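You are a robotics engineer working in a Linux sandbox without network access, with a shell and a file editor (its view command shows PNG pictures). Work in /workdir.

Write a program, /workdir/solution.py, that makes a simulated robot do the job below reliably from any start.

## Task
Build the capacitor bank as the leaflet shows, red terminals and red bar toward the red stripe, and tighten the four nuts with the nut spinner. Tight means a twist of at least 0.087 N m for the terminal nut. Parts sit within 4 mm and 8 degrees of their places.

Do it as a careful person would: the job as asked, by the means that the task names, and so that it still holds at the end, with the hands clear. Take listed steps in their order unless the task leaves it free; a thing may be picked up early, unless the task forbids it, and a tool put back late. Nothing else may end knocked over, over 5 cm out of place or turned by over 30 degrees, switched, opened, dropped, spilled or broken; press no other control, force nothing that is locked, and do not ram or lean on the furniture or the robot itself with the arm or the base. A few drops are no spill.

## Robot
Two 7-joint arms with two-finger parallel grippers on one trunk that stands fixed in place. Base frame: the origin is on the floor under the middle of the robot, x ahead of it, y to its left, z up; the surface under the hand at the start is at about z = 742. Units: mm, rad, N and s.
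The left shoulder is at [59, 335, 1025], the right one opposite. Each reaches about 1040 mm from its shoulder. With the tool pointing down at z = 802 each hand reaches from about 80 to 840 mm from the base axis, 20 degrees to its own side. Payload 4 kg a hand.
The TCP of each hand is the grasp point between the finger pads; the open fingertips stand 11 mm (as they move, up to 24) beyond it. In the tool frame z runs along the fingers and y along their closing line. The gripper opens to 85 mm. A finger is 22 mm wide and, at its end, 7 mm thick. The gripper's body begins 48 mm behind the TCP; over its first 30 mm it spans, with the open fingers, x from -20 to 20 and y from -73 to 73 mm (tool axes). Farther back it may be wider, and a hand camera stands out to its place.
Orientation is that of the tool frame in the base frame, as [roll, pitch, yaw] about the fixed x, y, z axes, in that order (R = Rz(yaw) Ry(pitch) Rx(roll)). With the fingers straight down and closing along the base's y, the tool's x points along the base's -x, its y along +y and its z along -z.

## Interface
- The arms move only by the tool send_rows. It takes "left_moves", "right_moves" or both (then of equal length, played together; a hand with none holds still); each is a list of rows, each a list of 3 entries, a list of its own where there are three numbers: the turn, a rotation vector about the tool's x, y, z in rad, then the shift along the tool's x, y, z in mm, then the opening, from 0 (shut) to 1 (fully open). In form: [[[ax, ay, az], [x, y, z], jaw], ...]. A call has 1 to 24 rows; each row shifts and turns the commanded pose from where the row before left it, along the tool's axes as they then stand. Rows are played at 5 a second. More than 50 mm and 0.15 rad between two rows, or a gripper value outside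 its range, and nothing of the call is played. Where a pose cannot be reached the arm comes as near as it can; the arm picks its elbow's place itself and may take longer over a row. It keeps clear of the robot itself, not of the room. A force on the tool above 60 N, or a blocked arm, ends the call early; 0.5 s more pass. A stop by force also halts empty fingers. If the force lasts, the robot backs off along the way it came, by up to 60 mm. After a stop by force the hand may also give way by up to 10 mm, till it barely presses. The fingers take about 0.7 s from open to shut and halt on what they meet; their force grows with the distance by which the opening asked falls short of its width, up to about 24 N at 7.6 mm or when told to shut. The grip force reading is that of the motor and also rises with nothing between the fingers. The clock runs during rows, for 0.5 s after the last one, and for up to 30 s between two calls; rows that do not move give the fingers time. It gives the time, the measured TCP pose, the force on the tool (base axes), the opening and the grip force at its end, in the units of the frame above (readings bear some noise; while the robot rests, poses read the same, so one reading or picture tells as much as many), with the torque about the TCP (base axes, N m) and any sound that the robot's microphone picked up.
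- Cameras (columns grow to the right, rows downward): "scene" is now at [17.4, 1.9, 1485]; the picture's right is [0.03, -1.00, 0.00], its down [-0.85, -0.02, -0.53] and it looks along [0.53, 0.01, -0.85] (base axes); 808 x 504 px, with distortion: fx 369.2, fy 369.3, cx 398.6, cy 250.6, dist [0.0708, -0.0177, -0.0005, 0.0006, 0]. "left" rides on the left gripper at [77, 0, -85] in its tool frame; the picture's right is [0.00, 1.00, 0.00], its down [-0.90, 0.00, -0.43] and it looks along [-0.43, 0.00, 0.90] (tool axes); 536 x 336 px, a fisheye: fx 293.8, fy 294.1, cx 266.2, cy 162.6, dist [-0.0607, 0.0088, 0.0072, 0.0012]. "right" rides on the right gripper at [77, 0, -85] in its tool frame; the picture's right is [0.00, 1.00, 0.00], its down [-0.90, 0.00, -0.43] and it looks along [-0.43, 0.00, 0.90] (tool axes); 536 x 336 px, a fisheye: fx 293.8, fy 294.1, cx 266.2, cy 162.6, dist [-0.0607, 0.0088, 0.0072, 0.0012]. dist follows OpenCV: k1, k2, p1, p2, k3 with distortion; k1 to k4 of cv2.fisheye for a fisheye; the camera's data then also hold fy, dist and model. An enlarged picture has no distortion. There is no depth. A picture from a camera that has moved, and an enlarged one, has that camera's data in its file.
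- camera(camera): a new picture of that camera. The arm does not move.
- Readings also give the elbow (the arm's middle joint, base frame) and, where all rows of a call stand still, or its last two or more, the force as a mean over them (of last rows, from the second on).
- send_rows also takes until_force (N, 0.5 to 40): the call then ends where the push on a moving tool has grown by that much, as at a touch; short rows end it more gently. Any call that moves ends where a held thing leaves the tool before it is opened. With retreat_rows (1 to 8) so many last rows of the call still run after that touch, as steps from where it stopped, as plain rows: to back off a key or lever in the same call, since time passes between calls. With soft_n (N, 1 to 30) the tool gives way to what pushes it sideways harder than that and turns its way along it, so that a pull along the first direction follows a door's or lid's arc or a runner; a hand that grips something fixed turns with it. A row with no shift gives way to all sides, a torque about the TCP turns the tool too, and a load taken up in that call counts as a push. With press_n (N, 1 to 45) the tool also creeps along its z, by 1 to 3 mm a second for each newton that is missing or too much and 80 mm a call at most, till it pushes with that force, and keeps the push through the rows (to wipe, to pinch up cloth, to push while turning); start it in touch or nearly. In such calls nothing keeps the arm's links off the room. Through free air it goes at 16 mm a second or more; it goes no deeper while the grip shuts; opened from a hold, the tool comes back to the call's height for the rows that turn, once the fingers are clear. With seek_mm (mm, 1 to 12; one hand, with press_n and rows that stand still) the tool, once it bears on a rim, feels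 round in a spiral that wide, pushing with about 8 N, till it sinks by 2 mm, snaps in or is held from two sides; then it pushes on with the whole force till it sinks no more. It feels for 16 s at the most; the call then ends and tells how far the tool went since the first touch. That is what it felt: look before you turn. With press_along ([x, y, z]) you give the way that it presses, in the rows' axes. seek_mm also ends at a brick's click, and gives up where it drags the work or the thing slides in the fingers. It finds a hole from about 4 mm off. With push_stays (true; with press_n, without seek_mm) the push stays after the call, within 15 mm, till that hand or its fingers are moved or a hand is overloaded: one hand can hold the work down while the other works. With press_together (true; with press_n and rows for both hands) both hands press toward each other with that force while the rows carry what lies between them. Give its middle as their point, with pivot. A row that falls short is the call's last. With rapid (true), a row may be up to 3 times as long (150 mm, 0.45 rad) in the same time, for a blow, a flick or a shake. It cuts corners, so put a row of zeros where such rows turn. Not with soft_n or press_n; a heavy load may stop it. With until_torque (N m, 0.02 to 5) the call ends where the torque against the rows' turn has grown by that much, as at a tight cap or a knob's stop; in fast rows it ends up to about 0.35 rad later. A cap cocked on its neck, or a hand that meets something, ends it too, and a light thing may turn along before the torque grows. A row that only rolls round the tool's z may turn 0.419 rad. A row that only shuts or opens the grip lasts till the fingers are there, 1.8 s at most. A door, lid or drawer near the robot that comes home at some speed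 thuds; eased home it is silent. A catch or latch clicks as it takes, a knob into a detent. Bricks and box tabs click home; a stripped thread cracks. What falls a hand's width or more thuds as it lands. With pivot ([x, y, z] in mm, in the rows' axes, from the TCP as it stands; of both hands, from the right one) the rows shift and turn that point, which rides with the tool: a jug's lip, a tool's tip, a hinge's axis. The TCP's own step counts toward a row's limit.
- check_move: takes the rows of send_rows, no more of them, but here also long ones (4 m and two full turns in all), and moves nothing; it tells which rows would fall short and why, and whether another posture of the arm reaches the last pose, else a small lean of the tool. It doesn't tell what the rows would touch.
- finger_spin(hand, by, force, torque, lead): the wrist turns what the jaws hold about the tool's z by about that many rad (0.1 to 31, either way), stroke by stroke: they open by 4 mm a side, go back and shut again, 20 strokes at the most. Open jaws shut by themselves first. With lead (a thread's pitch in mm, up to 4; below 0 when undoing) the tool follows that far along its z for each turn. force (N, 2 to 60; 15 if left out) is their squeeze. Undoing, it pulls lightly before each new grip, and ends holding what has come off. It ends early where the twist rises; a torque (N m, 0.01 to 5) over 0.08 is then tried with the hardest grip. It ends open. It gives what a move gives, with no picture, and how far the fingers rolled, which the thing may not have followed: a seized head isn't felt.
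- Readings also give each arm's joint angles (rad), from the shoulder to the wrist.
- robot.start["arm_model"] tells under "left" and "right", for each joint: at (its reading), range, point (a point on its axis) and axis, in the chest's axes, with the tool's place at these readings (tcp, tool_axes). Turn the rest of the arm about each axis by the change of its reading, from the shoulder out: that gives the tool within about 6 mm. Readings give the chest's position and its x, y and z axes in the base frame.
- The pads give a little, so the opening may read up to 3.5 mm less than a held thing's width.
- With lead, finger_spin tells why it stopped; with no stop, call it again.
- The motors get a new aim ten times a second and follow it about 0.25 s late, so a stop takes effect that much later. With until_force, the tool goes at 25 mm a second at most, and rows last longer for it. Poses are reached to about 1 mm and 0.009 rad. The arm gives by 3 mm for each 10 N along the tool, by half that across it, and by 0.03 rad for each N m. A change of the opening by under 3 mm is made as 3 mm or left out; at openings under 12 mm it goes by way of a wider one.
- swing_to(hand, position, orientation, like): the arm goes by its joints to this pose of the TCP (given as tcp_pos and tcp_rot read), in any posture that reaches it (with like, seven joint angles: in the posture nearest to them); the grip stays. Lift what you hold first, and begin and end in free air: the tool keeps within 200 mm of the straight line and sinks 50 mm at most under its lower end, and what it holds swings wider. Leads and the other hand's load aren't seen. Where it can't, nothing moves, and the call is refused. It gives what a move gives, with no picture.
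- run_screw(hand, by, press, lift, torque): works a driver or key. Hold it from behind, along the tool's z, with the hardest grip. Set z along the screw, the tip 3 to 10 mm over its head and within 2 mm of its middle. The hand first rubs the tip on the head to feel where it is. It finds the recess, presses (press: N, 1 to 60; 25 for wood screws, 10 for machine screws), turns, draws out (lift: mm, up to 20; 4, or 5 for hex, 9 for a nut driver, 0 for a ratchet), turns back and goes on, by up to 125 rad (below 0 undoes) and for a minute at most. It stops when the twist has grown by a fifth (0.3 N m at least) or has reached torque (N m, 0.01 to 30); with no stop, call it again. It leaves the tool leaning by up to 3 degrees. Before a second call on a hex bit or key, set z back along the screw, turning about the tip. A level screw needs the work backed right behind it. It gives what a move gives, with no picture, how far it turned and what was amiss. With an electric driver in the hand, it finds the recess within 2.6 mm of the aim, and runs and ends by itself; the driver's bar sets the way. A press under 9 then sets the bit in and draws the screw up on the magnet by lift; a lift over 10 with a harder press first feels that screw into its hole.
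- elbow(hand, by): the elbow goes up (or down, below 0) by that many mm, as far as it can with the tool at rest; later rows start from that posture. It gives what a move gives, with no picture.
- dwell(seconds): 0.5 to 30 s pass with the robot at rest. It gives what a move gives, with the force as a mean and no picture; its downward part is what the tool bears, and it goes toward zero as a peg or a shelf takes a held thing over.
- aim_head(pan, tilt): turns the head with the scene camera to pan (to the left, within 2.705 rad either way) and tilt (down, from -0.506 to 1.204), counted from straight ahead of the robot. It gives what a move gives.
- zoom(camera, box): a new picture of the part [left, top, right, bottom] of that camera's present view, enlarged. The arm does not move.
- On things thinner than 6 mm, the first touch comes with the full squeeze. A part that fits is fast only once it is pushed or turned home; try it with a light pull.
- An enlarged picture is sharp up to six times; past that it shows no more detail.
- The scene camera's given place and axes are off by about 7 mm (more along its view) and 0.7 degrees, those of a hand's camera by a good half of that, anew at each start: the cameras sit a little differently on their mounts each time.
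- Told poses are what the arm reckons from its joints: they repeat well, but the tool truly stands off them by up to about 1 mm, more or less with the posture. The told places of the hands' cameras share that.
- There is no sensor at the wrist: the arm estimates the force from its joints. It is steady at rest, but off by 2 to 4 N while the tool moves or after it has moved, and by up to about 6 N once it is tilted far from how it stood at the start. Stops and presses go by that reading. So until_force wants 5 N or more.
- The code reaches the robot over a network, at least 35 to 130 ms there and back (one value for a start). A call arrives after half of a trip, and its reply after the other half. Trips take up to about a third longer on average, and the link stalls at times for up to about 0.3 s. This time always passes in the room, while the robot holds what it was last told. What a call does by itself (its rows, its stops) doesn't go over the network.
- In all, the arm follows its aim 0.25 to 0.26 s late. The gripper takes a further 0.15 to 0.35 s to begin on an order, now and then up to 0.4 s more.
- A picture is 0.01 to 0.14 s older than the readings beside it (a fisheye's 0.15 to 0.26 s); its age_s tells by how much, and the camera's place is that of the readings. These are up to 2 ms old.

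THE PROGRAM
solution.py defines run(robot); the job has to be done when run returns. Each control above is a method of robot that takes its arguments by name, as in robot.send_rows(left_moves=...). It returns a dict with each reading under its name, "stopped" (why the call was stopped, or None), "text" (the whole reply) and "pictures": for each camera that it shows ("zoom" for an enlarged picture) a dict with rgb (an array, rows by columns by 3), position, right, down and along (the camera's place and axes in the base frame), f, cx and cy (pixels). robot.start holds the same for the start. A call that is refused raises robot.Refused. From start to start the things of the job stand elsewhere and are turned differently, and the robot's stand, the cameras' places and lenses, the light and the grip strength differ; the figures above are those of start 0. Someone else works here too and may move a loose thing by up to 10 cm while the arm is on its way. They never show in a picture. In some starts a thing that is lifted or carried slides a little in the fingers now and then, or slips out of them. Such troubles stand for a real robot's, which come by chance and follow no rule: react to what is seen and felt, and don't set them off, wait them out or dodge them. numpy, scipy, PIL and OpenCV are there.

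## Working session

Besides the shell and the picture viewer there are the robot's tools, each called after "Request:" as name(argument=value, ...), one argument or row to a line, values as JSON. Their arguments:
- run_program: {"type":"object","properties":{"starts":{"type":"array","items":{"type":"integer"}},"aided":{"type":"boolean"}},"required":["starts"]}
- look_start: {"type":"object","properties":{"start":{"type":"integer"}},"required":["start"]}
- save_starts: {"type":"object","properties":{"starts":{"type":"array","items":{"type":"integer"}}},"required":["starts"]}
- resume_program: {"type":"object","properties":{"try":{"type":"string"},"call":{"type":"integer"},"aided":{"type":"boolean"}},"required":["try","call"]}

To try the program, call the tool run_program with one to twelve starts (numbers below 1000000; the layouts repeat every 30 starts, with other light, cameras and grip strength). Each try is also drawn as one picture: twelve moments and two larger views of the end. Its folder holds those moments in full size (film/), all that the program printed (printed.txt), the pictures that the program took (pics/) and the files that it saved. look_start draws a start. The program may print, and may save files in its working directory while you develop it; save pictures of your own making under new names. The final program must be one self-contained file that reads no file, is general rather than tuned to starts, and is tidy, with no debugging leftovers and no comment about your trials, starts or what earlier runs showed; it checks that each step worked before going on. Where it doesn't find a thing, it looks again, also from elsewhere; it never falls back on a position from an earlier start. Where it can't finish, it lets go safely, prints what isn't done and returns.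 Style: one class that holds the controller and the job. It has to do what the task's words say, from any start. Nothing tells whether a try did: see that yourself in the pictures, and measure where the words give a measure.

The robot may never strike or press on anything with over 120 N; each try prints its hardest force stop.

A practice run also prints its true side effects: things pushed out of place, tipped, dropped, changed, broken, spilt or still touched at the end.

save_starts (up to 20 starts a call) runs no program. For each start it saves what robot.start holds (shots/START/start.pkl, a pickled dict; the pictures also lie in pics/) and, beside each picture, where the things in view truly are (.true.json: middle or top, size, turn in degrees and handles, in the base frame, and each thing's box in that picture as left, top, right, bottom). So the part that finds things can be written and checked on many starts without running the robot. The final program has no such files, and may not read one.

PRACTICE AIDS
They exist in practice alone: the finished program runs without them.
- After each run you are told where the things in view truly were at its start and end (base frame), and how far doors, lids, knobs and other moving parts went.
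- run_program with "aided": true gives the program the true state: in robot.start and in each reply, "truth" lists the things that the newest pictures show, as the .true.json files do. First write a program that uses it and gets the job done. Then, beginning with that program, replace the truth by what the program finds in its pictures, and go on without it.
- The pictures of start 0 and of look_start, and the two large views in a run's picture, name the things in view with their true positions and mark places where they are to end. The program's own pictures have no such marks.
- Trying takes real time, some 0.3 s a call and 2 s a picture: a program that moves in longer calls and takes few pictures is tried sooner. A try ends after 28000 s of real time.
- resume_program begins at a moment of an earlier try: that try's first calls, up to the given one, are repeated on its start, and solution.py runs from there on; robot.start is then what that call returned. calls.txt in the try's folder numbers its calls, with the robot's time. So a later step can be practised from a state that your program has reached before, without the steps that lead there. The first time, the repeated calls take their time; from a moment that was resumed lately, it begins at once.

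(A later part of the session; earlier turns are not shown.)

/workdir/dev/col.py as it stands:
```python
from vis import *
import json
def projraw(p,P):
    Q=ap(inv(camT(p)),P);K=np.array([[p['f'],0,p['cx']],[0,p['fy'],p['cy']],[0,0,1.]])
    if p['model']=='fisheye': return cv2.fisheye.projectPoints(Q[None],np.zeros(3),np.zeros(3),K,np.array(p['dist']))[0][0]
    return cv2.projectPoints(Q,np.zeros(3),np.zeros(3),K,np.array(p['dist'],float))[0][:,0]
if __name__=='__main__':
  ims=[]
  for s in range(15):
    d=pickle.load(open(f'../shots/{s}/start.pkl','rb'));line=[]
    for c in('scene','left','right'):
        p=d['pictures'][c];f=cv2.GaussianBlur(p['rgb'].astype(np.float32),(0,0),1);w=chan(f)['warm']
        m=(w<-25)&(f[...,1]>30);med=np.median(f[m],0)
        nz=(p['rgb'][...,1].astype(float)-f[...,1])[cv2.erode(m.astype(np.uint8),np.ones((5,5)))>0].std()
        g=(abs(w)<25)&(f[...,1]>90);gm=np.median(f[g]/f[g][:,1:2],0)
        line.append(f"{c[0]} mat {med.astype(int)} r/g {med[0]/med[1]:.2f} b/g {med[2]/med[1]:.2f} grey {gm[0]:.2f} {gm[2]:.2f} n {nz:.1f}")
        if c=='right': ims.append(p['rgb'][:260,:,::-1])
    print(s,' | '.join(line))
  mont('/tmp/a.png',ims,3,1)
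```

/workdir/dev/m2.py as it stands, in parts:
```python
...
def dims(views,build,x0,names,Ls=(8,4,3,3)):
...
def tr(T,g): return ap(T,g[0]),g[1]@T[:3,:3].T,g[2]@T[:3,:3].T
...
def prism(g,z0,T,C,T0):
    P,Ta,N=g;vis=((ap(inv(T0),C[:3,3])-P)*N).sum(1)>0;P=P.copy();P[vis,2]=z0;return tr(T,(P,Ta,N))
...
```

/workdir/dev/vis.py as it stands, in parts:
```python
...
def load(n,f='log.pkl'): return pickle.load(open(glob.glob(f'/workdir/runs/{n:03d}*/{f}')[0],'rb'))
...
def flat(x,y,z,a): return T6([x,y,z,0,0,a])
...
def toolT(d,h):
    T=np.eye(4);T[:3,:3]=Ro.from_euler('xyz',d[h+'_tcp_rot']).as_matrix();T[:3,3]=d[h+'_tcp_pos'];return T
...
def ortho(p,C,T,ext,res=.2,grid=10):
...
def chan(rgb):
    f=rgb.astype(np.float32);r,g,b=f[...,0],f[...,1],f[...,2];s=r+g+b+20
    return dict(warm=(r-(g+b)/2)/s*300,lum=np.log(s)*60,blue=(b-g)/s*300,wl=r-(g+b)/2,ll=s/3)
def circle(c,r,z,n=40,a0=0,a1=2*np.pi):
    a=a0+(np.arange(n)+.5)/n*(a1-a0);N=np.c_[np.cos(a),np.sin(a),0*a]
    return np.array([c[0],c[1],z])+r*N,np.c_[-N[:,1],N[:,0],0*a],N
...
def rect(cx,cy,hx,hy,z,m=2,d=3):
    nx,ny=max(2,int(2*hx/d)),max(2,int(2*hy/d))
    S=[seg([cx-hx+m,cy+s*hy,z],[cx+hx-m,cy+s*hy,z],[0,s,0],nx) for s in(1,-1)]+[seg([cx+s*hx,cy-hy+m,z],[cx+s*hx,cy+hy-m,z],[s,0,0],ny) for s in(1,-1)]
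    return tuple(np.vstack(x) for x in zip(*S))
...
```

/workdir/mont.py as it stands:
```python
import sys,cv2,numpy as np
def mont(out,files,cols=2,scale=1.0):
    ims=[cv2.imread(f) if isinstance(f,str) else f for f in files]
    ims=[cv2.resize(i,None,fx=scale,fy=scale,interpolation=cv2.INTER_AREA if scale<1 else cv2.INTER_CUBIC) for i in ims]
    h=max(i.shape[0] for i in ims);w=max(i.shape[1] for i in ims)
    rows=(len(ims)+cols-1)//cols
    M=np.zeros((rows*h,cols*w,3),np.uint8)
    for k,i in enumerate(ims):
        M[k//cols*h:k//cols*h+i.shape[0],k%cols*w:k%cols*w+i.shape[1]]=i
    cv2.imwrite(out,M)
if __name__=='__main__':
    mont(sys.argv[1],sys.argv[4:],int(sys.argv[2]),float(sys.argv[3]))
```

View /tmp/a.png

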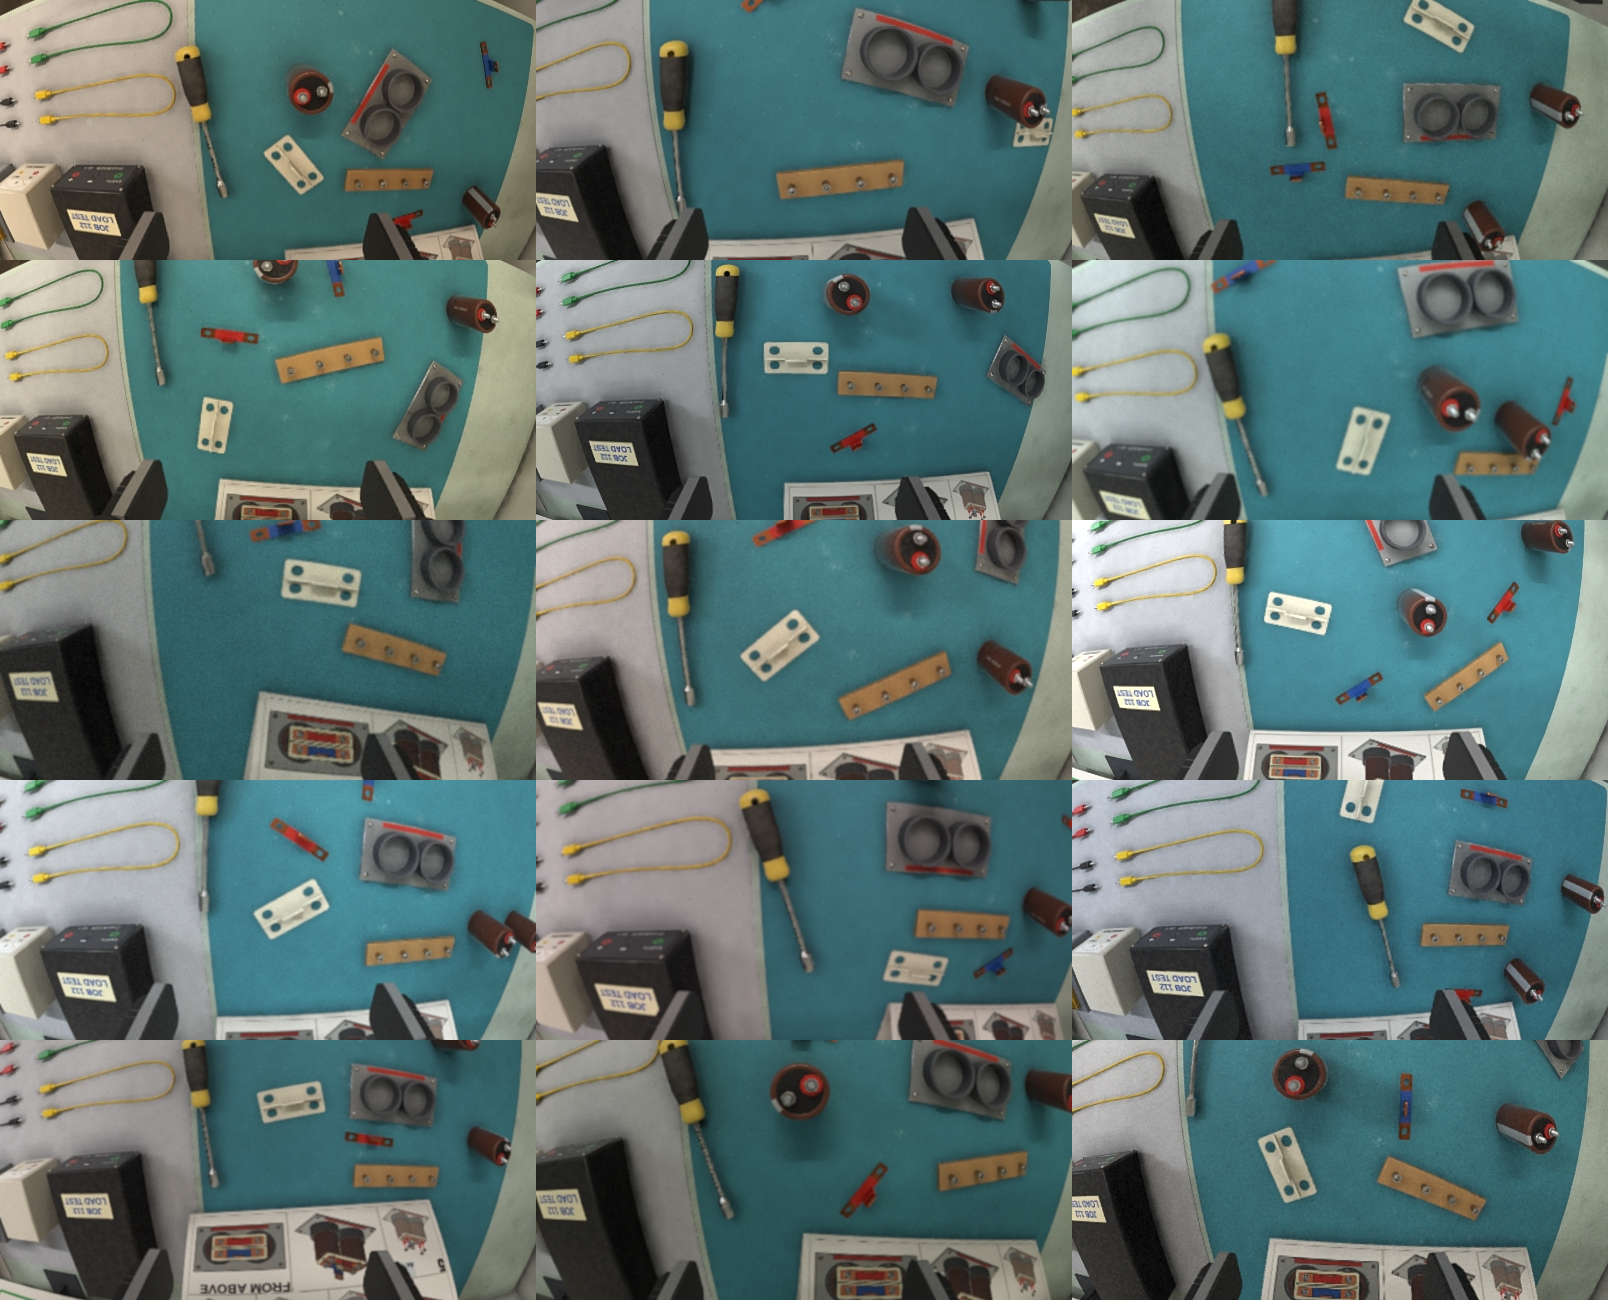

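```bash
cd /workdir/dev; cat > m3.py <<'E'
from vis import *
from col import projraw
ims=[]
for s in (12,14,5,1):
    p=pickle.load(open(f'../shots/{s}/start.pkl','rb'))['pictures']['scene']
    xs=np.arange(1200,0,-2.);ys=np.arange(900,-700,-2.);Y,X=np.meshgrid(ys,xs)
    u=projraw(p,np.c_[X.ravel(),Y.ravel(),0*X.ravel()+742]).reshape(X.shape+(2,)).astype(np.float32)
    im=cv2.remap(np.ascontiguousarray(p['rgb'][...,::-1]),u[...,0],u[...,1],1);o=im.copy();o[::50]=255;o[:,::50]=255;o[:,450]=(0,255,255);o[350]=(0,255,255)
    ims.append(cv2.addWeighted(im,1.1,o,.25,0))
mont('/tmp/a.png',ims,2,1)
E
python3 m3.py
```

```text
(no output)
```

View /tmp/a.png

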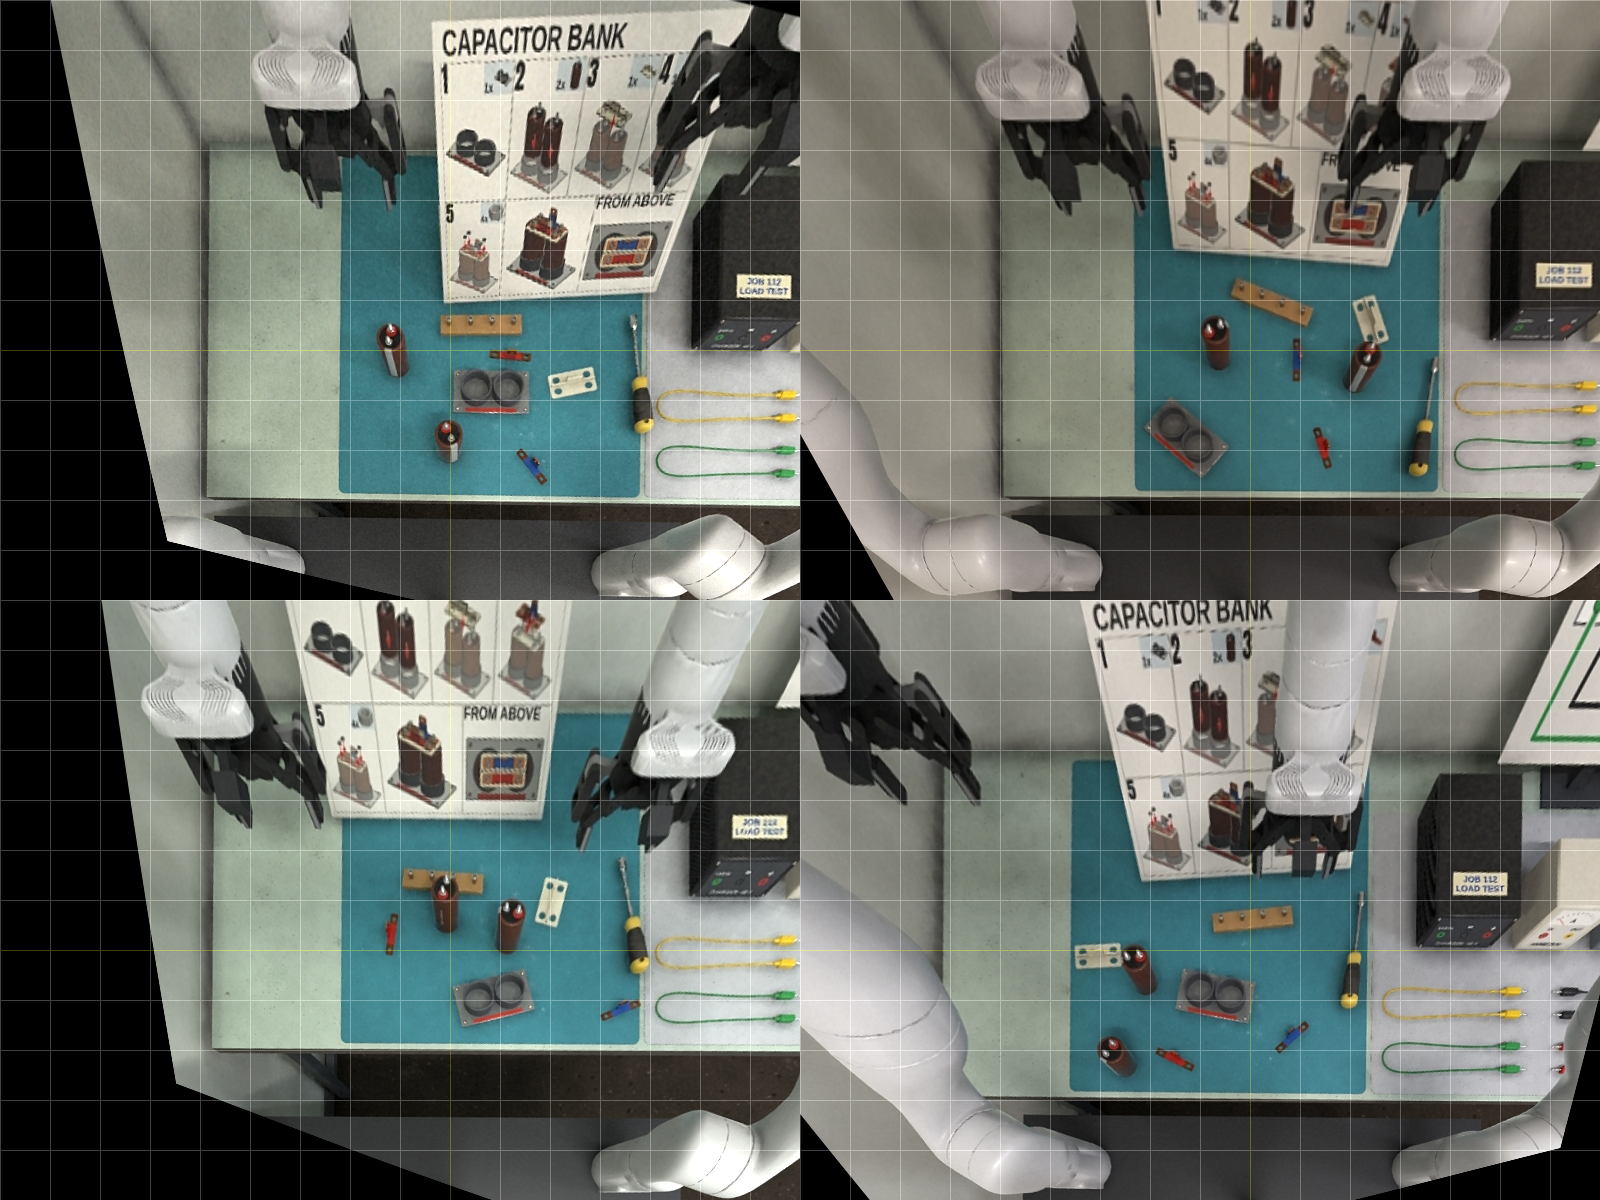

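```bash
cd /workdir/dev; python3 - <<'E'
s=open('vis.py').read()
s=s.replace("return dict(warm=(r-(g+b)/2)/s*300,","w=(r-(g+b)/2)/s*300\n    return dict(mat=np.clip(-w,8,60),red=np.clip(w,25,200),warm=w,")
open('vis.py','w').write(s)
E
cat > m4.py <<'E'
from m2 import *
ML=pickle.load(open('/tmp/ba6tcp.pkl','rb'))[2];MR=pickle.load(open('/tmp/ba5tcp.pkl','rb'))[2]
V=lambda n,tag,h,M:[(e['pic'],toolT(e['last'],h)@M) for e in load(n) if e['tag']==tag and e['cam']==h]
f=lambda g,s:(g[0]*s,g[1],g[2])
def plate(x,C,x0=None):
    x0=x if x0 is None else x0
    T=flat(x[0],x[1],x[3],np.radians(x[2]));T0=flat(x0[0],x0[1],x0[3],np.radians(x0[2]))
    return [(prism(f(rect(0,0,75,42,1),[x[4]/75,x[5]/42,x[6]]),0,T,C,T0),'mat',-1),(tr(T,(lambda g:(g[0]*[x[7]/50,x[9]/3.5,x[10]]+[0,x[8],0],g[1],g[2]))(rect(0,0,50,3.5,1,1))),'red',1)]+[(tr(T,circle((s*x[11],0),x[12],x[13])),'lum',0) for s in(1,-1)]
for n,h,M in((6,'left',ML),(5,'right',MR)):
  x,im2=dims(V(n,'roll',h,M)+V(n,'tilt',h,M)+V(n,'shift',h,M),plate,[404.6,75.3,-100.3,742,75,42,4,50,-36.5,3.5,4,31,29.7,29],'x y yaw z hx hy t sx sy sh sz rc rr rz',(4,3,2,2))
S=V(6,'spin','right',MR)
ims=[ortho(*S[0],flat(430,-194,756,np.radians(-7)),(70,25),1/6,5),ortho(*S[1],flat(430,-194,756,np.radians(-7)),(70,25),1/6,5),ortho(*S[2],flat(549.1,-208.6,752,np.radians(-7)),(70,25),1/6,5),ortho(*S[3],flat(549.1,-208.6,752,np.radians(-7)),(70,25),1/6,5)]
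N=V(3,'terminal nut','right',MR)
ims+=[np.hstack([ortho(*N[i],flat(551,65,z,np.radians(-84)),(35,25),1/6,5) for i in(0,1)])[:,:841] for z in(750,761.5)]
mont('/tmp/a.png',ims,2,1)
E
python3 m4.py
```

```text
{'x': 404.49, 'y': 75.48, 'yaw': -100.25, 'z': 745.24, 'hx': 74.89, 'hy': 41.93, 't': 0.75, 'sx': 49.66, 'sy': -36.48, 'sh': 3.19, 'sz': 1.85, 'rc': 30.99, 'rr': 29.93, 'rz': 24.73} mad 0.29
{'x': 404.4, 'y': 75.34, 'yaw': -100.32, 'z': 743.7, 'hx': 74.9, 'hy': 41.97, 't': 2.0, 'sx': 49.72, 'sy': -36.47, 'sh': 3.22, 'sz': 2.64, 'rc': 30.96, 'rr': 29.9, 'rz': 25.76} mad 0.33
```

View /tmp/a.png

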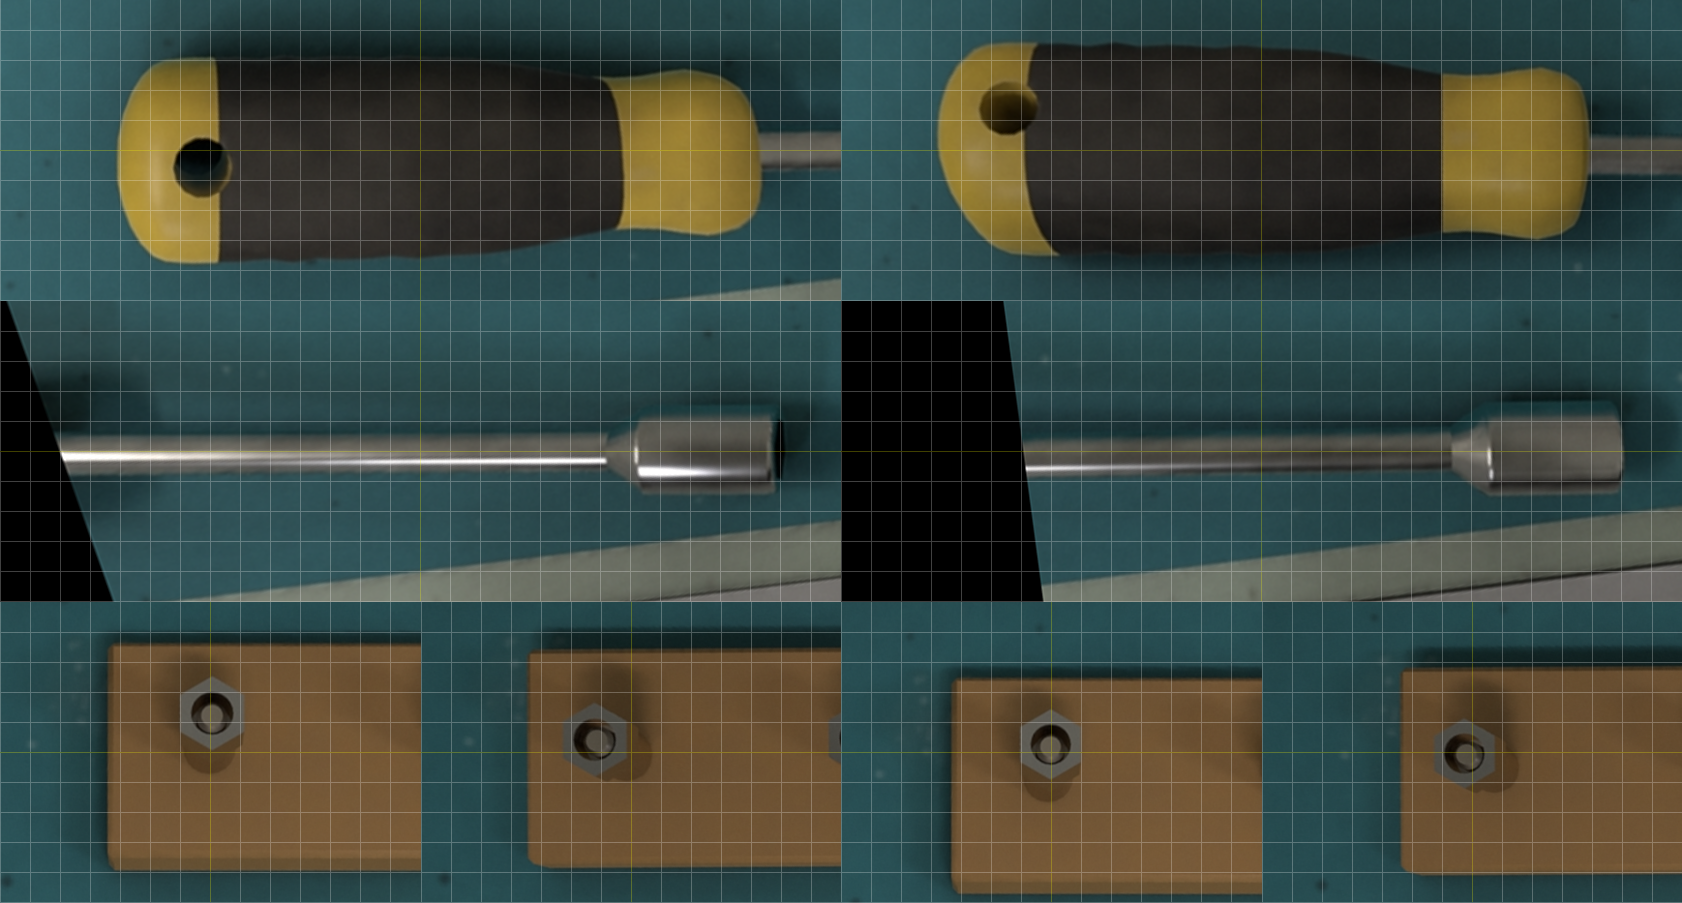

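```bash
cd /workdir; ls -la . dev runs; cat dev/base.py; cat dev/vis.py
```

```text
.:
total 40
drwxr-xr-x  7 agent agent 4096 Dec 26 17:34 .
drwxr-xr-x 22 root  root  4096 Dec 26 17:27 ..
drwxr-xr-x  2 agent agent 4096 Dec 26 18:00 dev
-rw-r--r--  1 agent agent  618 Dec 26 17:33 mont.py
drwxr-xr-x  2 agent agent 4096 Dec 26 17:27 pics
drwxr-xr-x  7 agent agent 4096 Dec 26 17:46 runs
drwxr-xr-x 17 agent agent 4096 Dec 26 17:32 shots
-rw-r--r--  1 agent agent 6617 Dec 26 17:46 solution.py
drwxr-xr-x  3 agent agent 4096 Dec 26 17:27 start0

dev:
total 56
drwxr-xr-x 2 agent agent 4096 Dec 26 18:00 .
drwxr-xr-x 7 agent agent 4096 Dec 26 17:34 ..
-rw-r--r-- 1 agent agent 3881 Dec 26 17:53 ba.py
-rw-r--r-- 1 agent agent 5104 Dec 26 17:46 base.py
-rw-r--r-- 1 agent agent 1096 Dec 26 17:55 col.py
-rw-r--r-- 1 agent agent  561 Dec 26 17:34 e1.py
-rw-r--r-- 1 agent agent 1548 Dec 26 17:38 e2.py
-rw-r--r-- 1 agent agent 1513 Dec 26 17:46 e3.py
-rw-r--r-- 1 agent agent 1037 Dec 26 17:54 m1.py
-rw-r--r-- 1 agent agent 3295 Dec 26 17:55 m2.py
-rw-r--r-- 1 agent agent  560 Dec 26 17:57 m3.py
-rw-r--r-- 1 agent agent 1328 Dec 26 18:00 m4.py
-rw-r--r-- 1 agent agent 3822 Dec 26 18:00 vis.py

runs:
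total 28
drwxr-xr-x 7 agent agent 4096 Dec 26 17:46 .
drwxr-xr-x 7 agent agent 4096 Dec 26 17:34 ..
drwxr-xr-x 4 agent agent 4096 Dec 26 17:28 001_start0
drwxr-xr-x 4 agent agent 4096 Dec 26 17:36 003_start1
drwxr-xr-x 4 agent agent 4096 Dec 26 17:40 004_start1
drwxr-xr-x 4 agent agent 4096 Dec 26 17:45 005_start1
drwxr-xr-x 4 agent agent 4096 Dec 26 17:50 006_start1
import numpy as np, pickle, cv2, time
from scipy.spatial.transform import Rotation as Ro
np.set_printoptions(precision=3,suppress=True,linewidth=200)
def rz(a): return Ro.from_rotvec([0,0,a]).as_matrix()
def rx(a): return Ro.from_rotvec([a,0,0]).as_matrix()
def ry(a): return Ro.from_rotvec([0,a,0]).as_matrix()
DOWN=np.diag([-1.,1,-1])
class B:
    def __init__(s,robot):
        s.r=robot; s.last=robot.start; s.log=[]; s.jaw={h:min(1,s.last[h+'_width']/85) for h in('left','right')}
    def call(s,name,**k):
        t=time.time()
        r=getattr(s.r,name)(**k)
        if 'left_tcp_pos' in r and 'right_tcp_pos' in r: s.last=r
        s.dt=time.time()-t
        return r
    def pose(s,h): return np.array(s.last[h+'_tcp_pos']),Ro.from_euler('xyz',s.last[h+'_tcp_rot']).as_matrix()
    def rows(s,h,p,R,jaw=None,step=40,turn=.12,start=None):
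        p0,R0=start or s.pose(h); p=np.array(p,float)
        if jaw is None: jaw=s.jaw[h]
        rv=Ro.from_matrix(R0.T@R).as_rotvec()
        n=int(max(1,np.ceil(np.linalg.norm(p-p0)/step),np.ceil(np.linalg.norm(rv)/turn)))
        out=[];Rc=R0
        for i in range(n):
            out.append([list(rv/n),list(Rc.T@(p-p0)/n),jaw]); Rc=Rc@Ro.from_rotvec(rv/n).as_matrix()
        return [[[float(x) for x in a],[float(x) for x in b],float(c)] for a,b,c in out]
    def move(s,h,p,R=None,jaw=None,step=40,turn=.12,**k):
        if R is None: R=s.pose(h)[1]
        rows=s.rows(h,p,R,jaw,step,turn)
        if jaw is not None: s.jaw[h]=jaw
        for i in range(0,len(rows),24):
            r=s.call('send_rows',**{h+'_moves':rows[i:i+24]},**k)
            if r['stopped']: print('STOP',r['stopped']);break
        q,Q=s.pose(h)
        print('move',h,np.array(p),'err',q-p,Ro.from_matrix(R.T@Q).as_rotvec(),'F',r[h+'_force'],'w',r[h+'_width'],'q7',r[h+'_joint angles'][-1],'t',r['t'],'dt %.1f'%s.dt,list(r.get('pictures',{})))
        return r
    def zoom(s,cam,box,tag=''):
        r=s.call('zoom',camera=cam,box=[float(b) for b in box]);p=r['pictures']['zoom']
        s.log.append(dict(tag=tag,cam=cam,pic=p,last={k:v for k,v in s.last.items() if k not in('pictures','text')},truth=r.get('truth')))
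        return p
    def zoom_at(s,h,P,w=90,tag=''):
        p,R=s.pose(h)
        d=R.T@(np.array(P)-p)-[77,0,-85]
        c=np.array([d[1],d@[-.903,0,-.43],d@[-.43,0,.903]])
        th=np.arctan2(np.hypot(c[0],c[1]),c[2]);u=c[:2]/max(1e-9,np.hypot(c[0],c[1]))*th*(1-.0607*th*th)*294+[266.2,162.6]
        hh=w*336/536
        u[0]=np.clip(u[0],w/2,536-w/2);u[1]=np.clip(u[1],hh/2,336-hh/2)
        return s.zoom(h,[u[0]-w/2,u[1]-hh/2,u[0]+w/2,u[1]+hh/2],tag)
    def save(s,n='log.pkl'): pickle.dump(s.log,open(n,'wb'))
SH={'left':np.array([59,335.]),'right':np.array([59,-335.])}
def wrap(a): return (a+np.pi)%(2*np.pi)-np.pi
def down(phi): return rz(phi-np.pi)@DOWN
def az(h,p): return np.arctan2(p[1]-SH[h][1],p[0]-SH[h][0])
class C(B):
    def __init__(s,robot):
        B.__init__(s,robot); s.cmd={h:s.pose(h) for h in SH}
    def path(s,h,poses,jaw=None,**k):
        rows=[];p0,R0=s.cmd[h]
        if jaw is not None: s.jaw[h]=jaw
        for p,R in poses:
            rows.append([[float(x) for x in Ro.from_matrix(R0.T@R).as_rotvec()],[float(x) for x in R0.T@(p-p0)],float(s.jaw[h])]);p0,R0=p,R
        for i in range(0,len(rows),24):
            r=s.call('send_rows',**{h+'_moves':rows[i:i+24]},**k)
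            if r['stopped']: print('STOP',r['stopped']);break
        s.cmd[h]=(p0,R0)
        q,Q=s.pose(h)
        if r['stopped'] or np.linalg.norm(q-p0)>3 or k: s.cmd[h]=(q,Q); print('   note:',s.notes(r))
        if s.verbose: print('mv',h,p0,'err',q-p0,Ro.from_matrix(R0.T@Q).as_rotvec(),'F',r[h+'_force'],'w',r[h+'_width'],'q',r[h+'_joint angles'],'t',r['t'])
        return r
    verbose=True
    def go(s,h,p,phi=None,q7=None,step=45,**k):
        p=np.array(p,float);p0,R0=s.cmd[h]
        f0=np.arctan2(R0[1,0],R0[0,0]); now=s.last[h+'_joint angles'][6]*(1 if h=='right' else -1)
        a0=wrap(f0-az(h,p0)-now)+now
        if q7 is None: q7=wrap((f0 if phi is None else phi)-az(h,p))
        f0=a0+az(h,p0);f1=q7+az(h,p)
        n=int(max(1,np.ceil(np.linalg.norm(p-p0)/step),np.ceil(abs(f1-f0)/.14)))
        return s.path(h,[(p0+(p-p0)*t,down(f0+(f1-f0)*t)) for t in np.arange(1,n+1)/n],**k)
    def line(s,h,p,R=None,step=45,turn=.14,**k):
        p=np.array(p,float);p0,R0=s.cmd[h]
        if R is None:R=R0
        rv=Ro.from_matrix(R0.T@R).as_rotvec()
        n=int(max(1,np.ceil(np.linalg.norm(p-p0)/step),np.ceil(np.linalg.norm(rv)/turn)))
        return s.path(h,[(p0+(p-p0)*t,R0@Ro.from_rotvec(rv*t).as_matrix()) for t in np.arange(1,n+1)/n],**k)
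    def grip(s,h,w):
        return s.path(h,[s.cmd[h]],jaw=w/85)
    def rest(s): return s.call('dwell',seconds=.5)

    def notes(s,r):
        return [l for l in r['text'].split('\n') if not l.startswith(('left_','right_','t:','chest','head','left joints','right joints'))]
    def park(s):
        for h,y in(('left',520),('right',-520)):
            now=s.last[h+'_joint angles'][6]*(1 if h=='right' else -1)
            s.go(h,[300,y,1000],q7=1.5*np.sign(now))
import numpy as np, cv2, pickle, glob, sys
sys.path.insert(0,'/workdir')
from mont import mont
from scipy.spatial.transform import Rotation as Ro
from scipy.optimize import least_squares
from scipy import ndimage as ndi
np.set_printoptions(precision=3,suppress=True,linewidth=200)
def load(n,f='log.pkl'): return pickle.load(open(glob.glob(f'/workdir/runs/{n:03d}*/{f}')[0],'rb'))
def T6(v):
    T=np.eye(4);T[:3,:3]=Ro.from_rotvec(v[3:6]).as_matrix();T[:3,3]=v[:3];return T
def V6(T): return np.r_[T[:3,3],Ro.from_matrix(T[:3,:3]).as_rotvec()]
def flat(x,y,z,a): return T6([x,y,z,0,0,a])
def camT(p):
    T=np.eye(4);T[:3,:3]=Ro.from_matrix(np.c_[p['right'],p['down'],p['along']]).as_matrix();T[:3,3]=p['position'];return T
def toolT(d,h):
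    T=np.eye(4);T[:3,:3]=Ro.from_euler('xyz',d[h+'_tcp_rot']).as_matrix();T[:3,3]=d[h+'_tcp_pos'];return T
inv=np.linalg.inv
def ap(T,P): return np.asarray(P,float)@T[:3,:3].T+T[:3,3]
def proj(p,C,P):
    Q=ap(inv(C),P);return Q[...,:2]/Q[...,2:]*p['f']+[p['cx'],p['cy']]
def ortho(p,C,T,ext,res=.2,grid=10):
    xs=np.arange(-ext[0],ext[0]+1e-6,res);ys=np.arange(ext[1],-ext[1]-1e-6,-res)
    X,Y=np.meshgrid(xs,ys);u=proj(p,C,ap(T,np.dstack([X,Y,0*X]))).astype(np.float32)
    im=cv2.remap(np.ascontiguousarray(p['rgb'][...,::-1]),u[...,0],u[...,1],cv2.INTER_CUBIC)
    if grid:
        o=im.copy()
        for g in np.arange(-(ext[0]//grid)*grid,ext[0],grid): x=int(round((g+ext[0])/res));o[:,x]=(0,255,255) if g==0 else 255
        for g in np.arange(-(ext[1]//grid)*grid,ext[1],grid): y=int(round((ext[1]-g)/res));o[y]=(0,255,255) if g==0 else 255
        im=cv2.addWeighted(im,.75,o,.25,0)
    return im
def chan(rgb):
    f=rgb.astype(np.float32);r,g,b=f[...,0],f[...,1],f[...,2];s=r+g+b+20
    w=(r-(g+b)/2)/s*300
    return dict(mat=np.clip(-w,8,60),red=np.clip(w,25,200),warm=w,lum=np.log(s)*60,blue=(b-g)/s*300,wl=r-(g+b)/2,ll=s/3)
def circle(c,r,z,n=40,a0=0,a1=2*np.pi):
    a=a0+(np.arange(n)+.5)/n*(a1-a0);N=np.c_[np.cos(a),np.sin(a),0*a]
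    return np.array([c[0],c[1],z])+r*N,np.c_[-N[:,1],N[:,0],0*a],N
def seg(a,b,N,n=10):
    a,b=np.array(a,float),np.array(b,float);t=(np.arange(n)[:,None]+.5)/n
    return a+(b-a)*t,np.tile((b-a)/np.linalg.norm(b-a),(n,1)),np.tile(np.array(N,float),(n,1))
def rect(cx,cy,hx,hy,z,m=2,d=3):
    nx,ny=max(2,int(2*hx/d)),max(2,int(2*hy/d))
    S=[seg([cx-hx+m,cy+s*hy,z],[cx+hx-m,cy+s*hy,z],[0,s,0],nx) for s in(1,-1)]+[seg([cx+s*hx,cy-hy+m,z],[cx+s*hx,cy+hy-m,z],[s,0,0],ny) for s in(1,-1)]
    return tuple(np.vstack(x) for x in zip(*S))
def measure(p,C,T,model,L,ch=None):
    """model: list of ((P,Tan,N),channel,sign) sign=+1: inside higher; 0: any"""
    ch=ch or chan(p['rgb']);out=[]
    for (P,Ta,N),c,sg in model:
        u=proj(p,C,ap(T,P));t=proj(p,C,ap(T,P+.05*Ta))-u;o=proj(p,C,ap(T,P+.05*N))-u
        n=np.c_[-t[:,1],t[:,0]];n/=np.linalg.norm(n,axis=1)[:,None];n*=np.sign((n*o).sum(1))[:,None]
        s=np.arange(-L-2,L+2.1,.5);G=(u[:,None]+s[None,:,None]*n[:,None]).astype(np.float32)
        im=cv2.GaussianBlur(ch[c],(0,0),.8)
        v=cv2.remap(im,G[...,0],G[...,1],cv2.INTER_CUBIC,borderMode=cv2.BORDER_REPLICATE)
        g=v[:,:-4]-v[:,4:];g=g*sg if sg else abs(g);s=s[2:-2]
        k=(g*np.exp(-.5*(s/L)**2))[:,1:-1].argmax(1)+1;i=np.arange(len(k))
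        a,b,d=g[i,k-1],g[i,k],g[i,k+1];off=s[k]+.5*np.clip(.5*(a-d)/np.minimum(a-2*b+d,-1e-6),-1,1)
        w=np.clip(b/6,0,1)*(b>2)*((u>3)&(u<532)).all(1)
        out.append((u+off[:,None]*n,n,w))
    return tuple(np.concatenate(x) for x in zip(*out))
def pts(model): return np.vstack([m[0][0] for m in model])
def draw(p,C,T,model,sc=2):
    im=cv2.resize(p['rgb'][...,::-1],None,fx=sc,fy=sc,interpolation=cv2.INTER_CUBIC)
    for u in proj(p,C,ap(T,pts(model))): cv2.circle(im,tuple(int(x) for x in np.round((u+.5)*sc-.5)),1,(0,255,0),-1)
    return im
```

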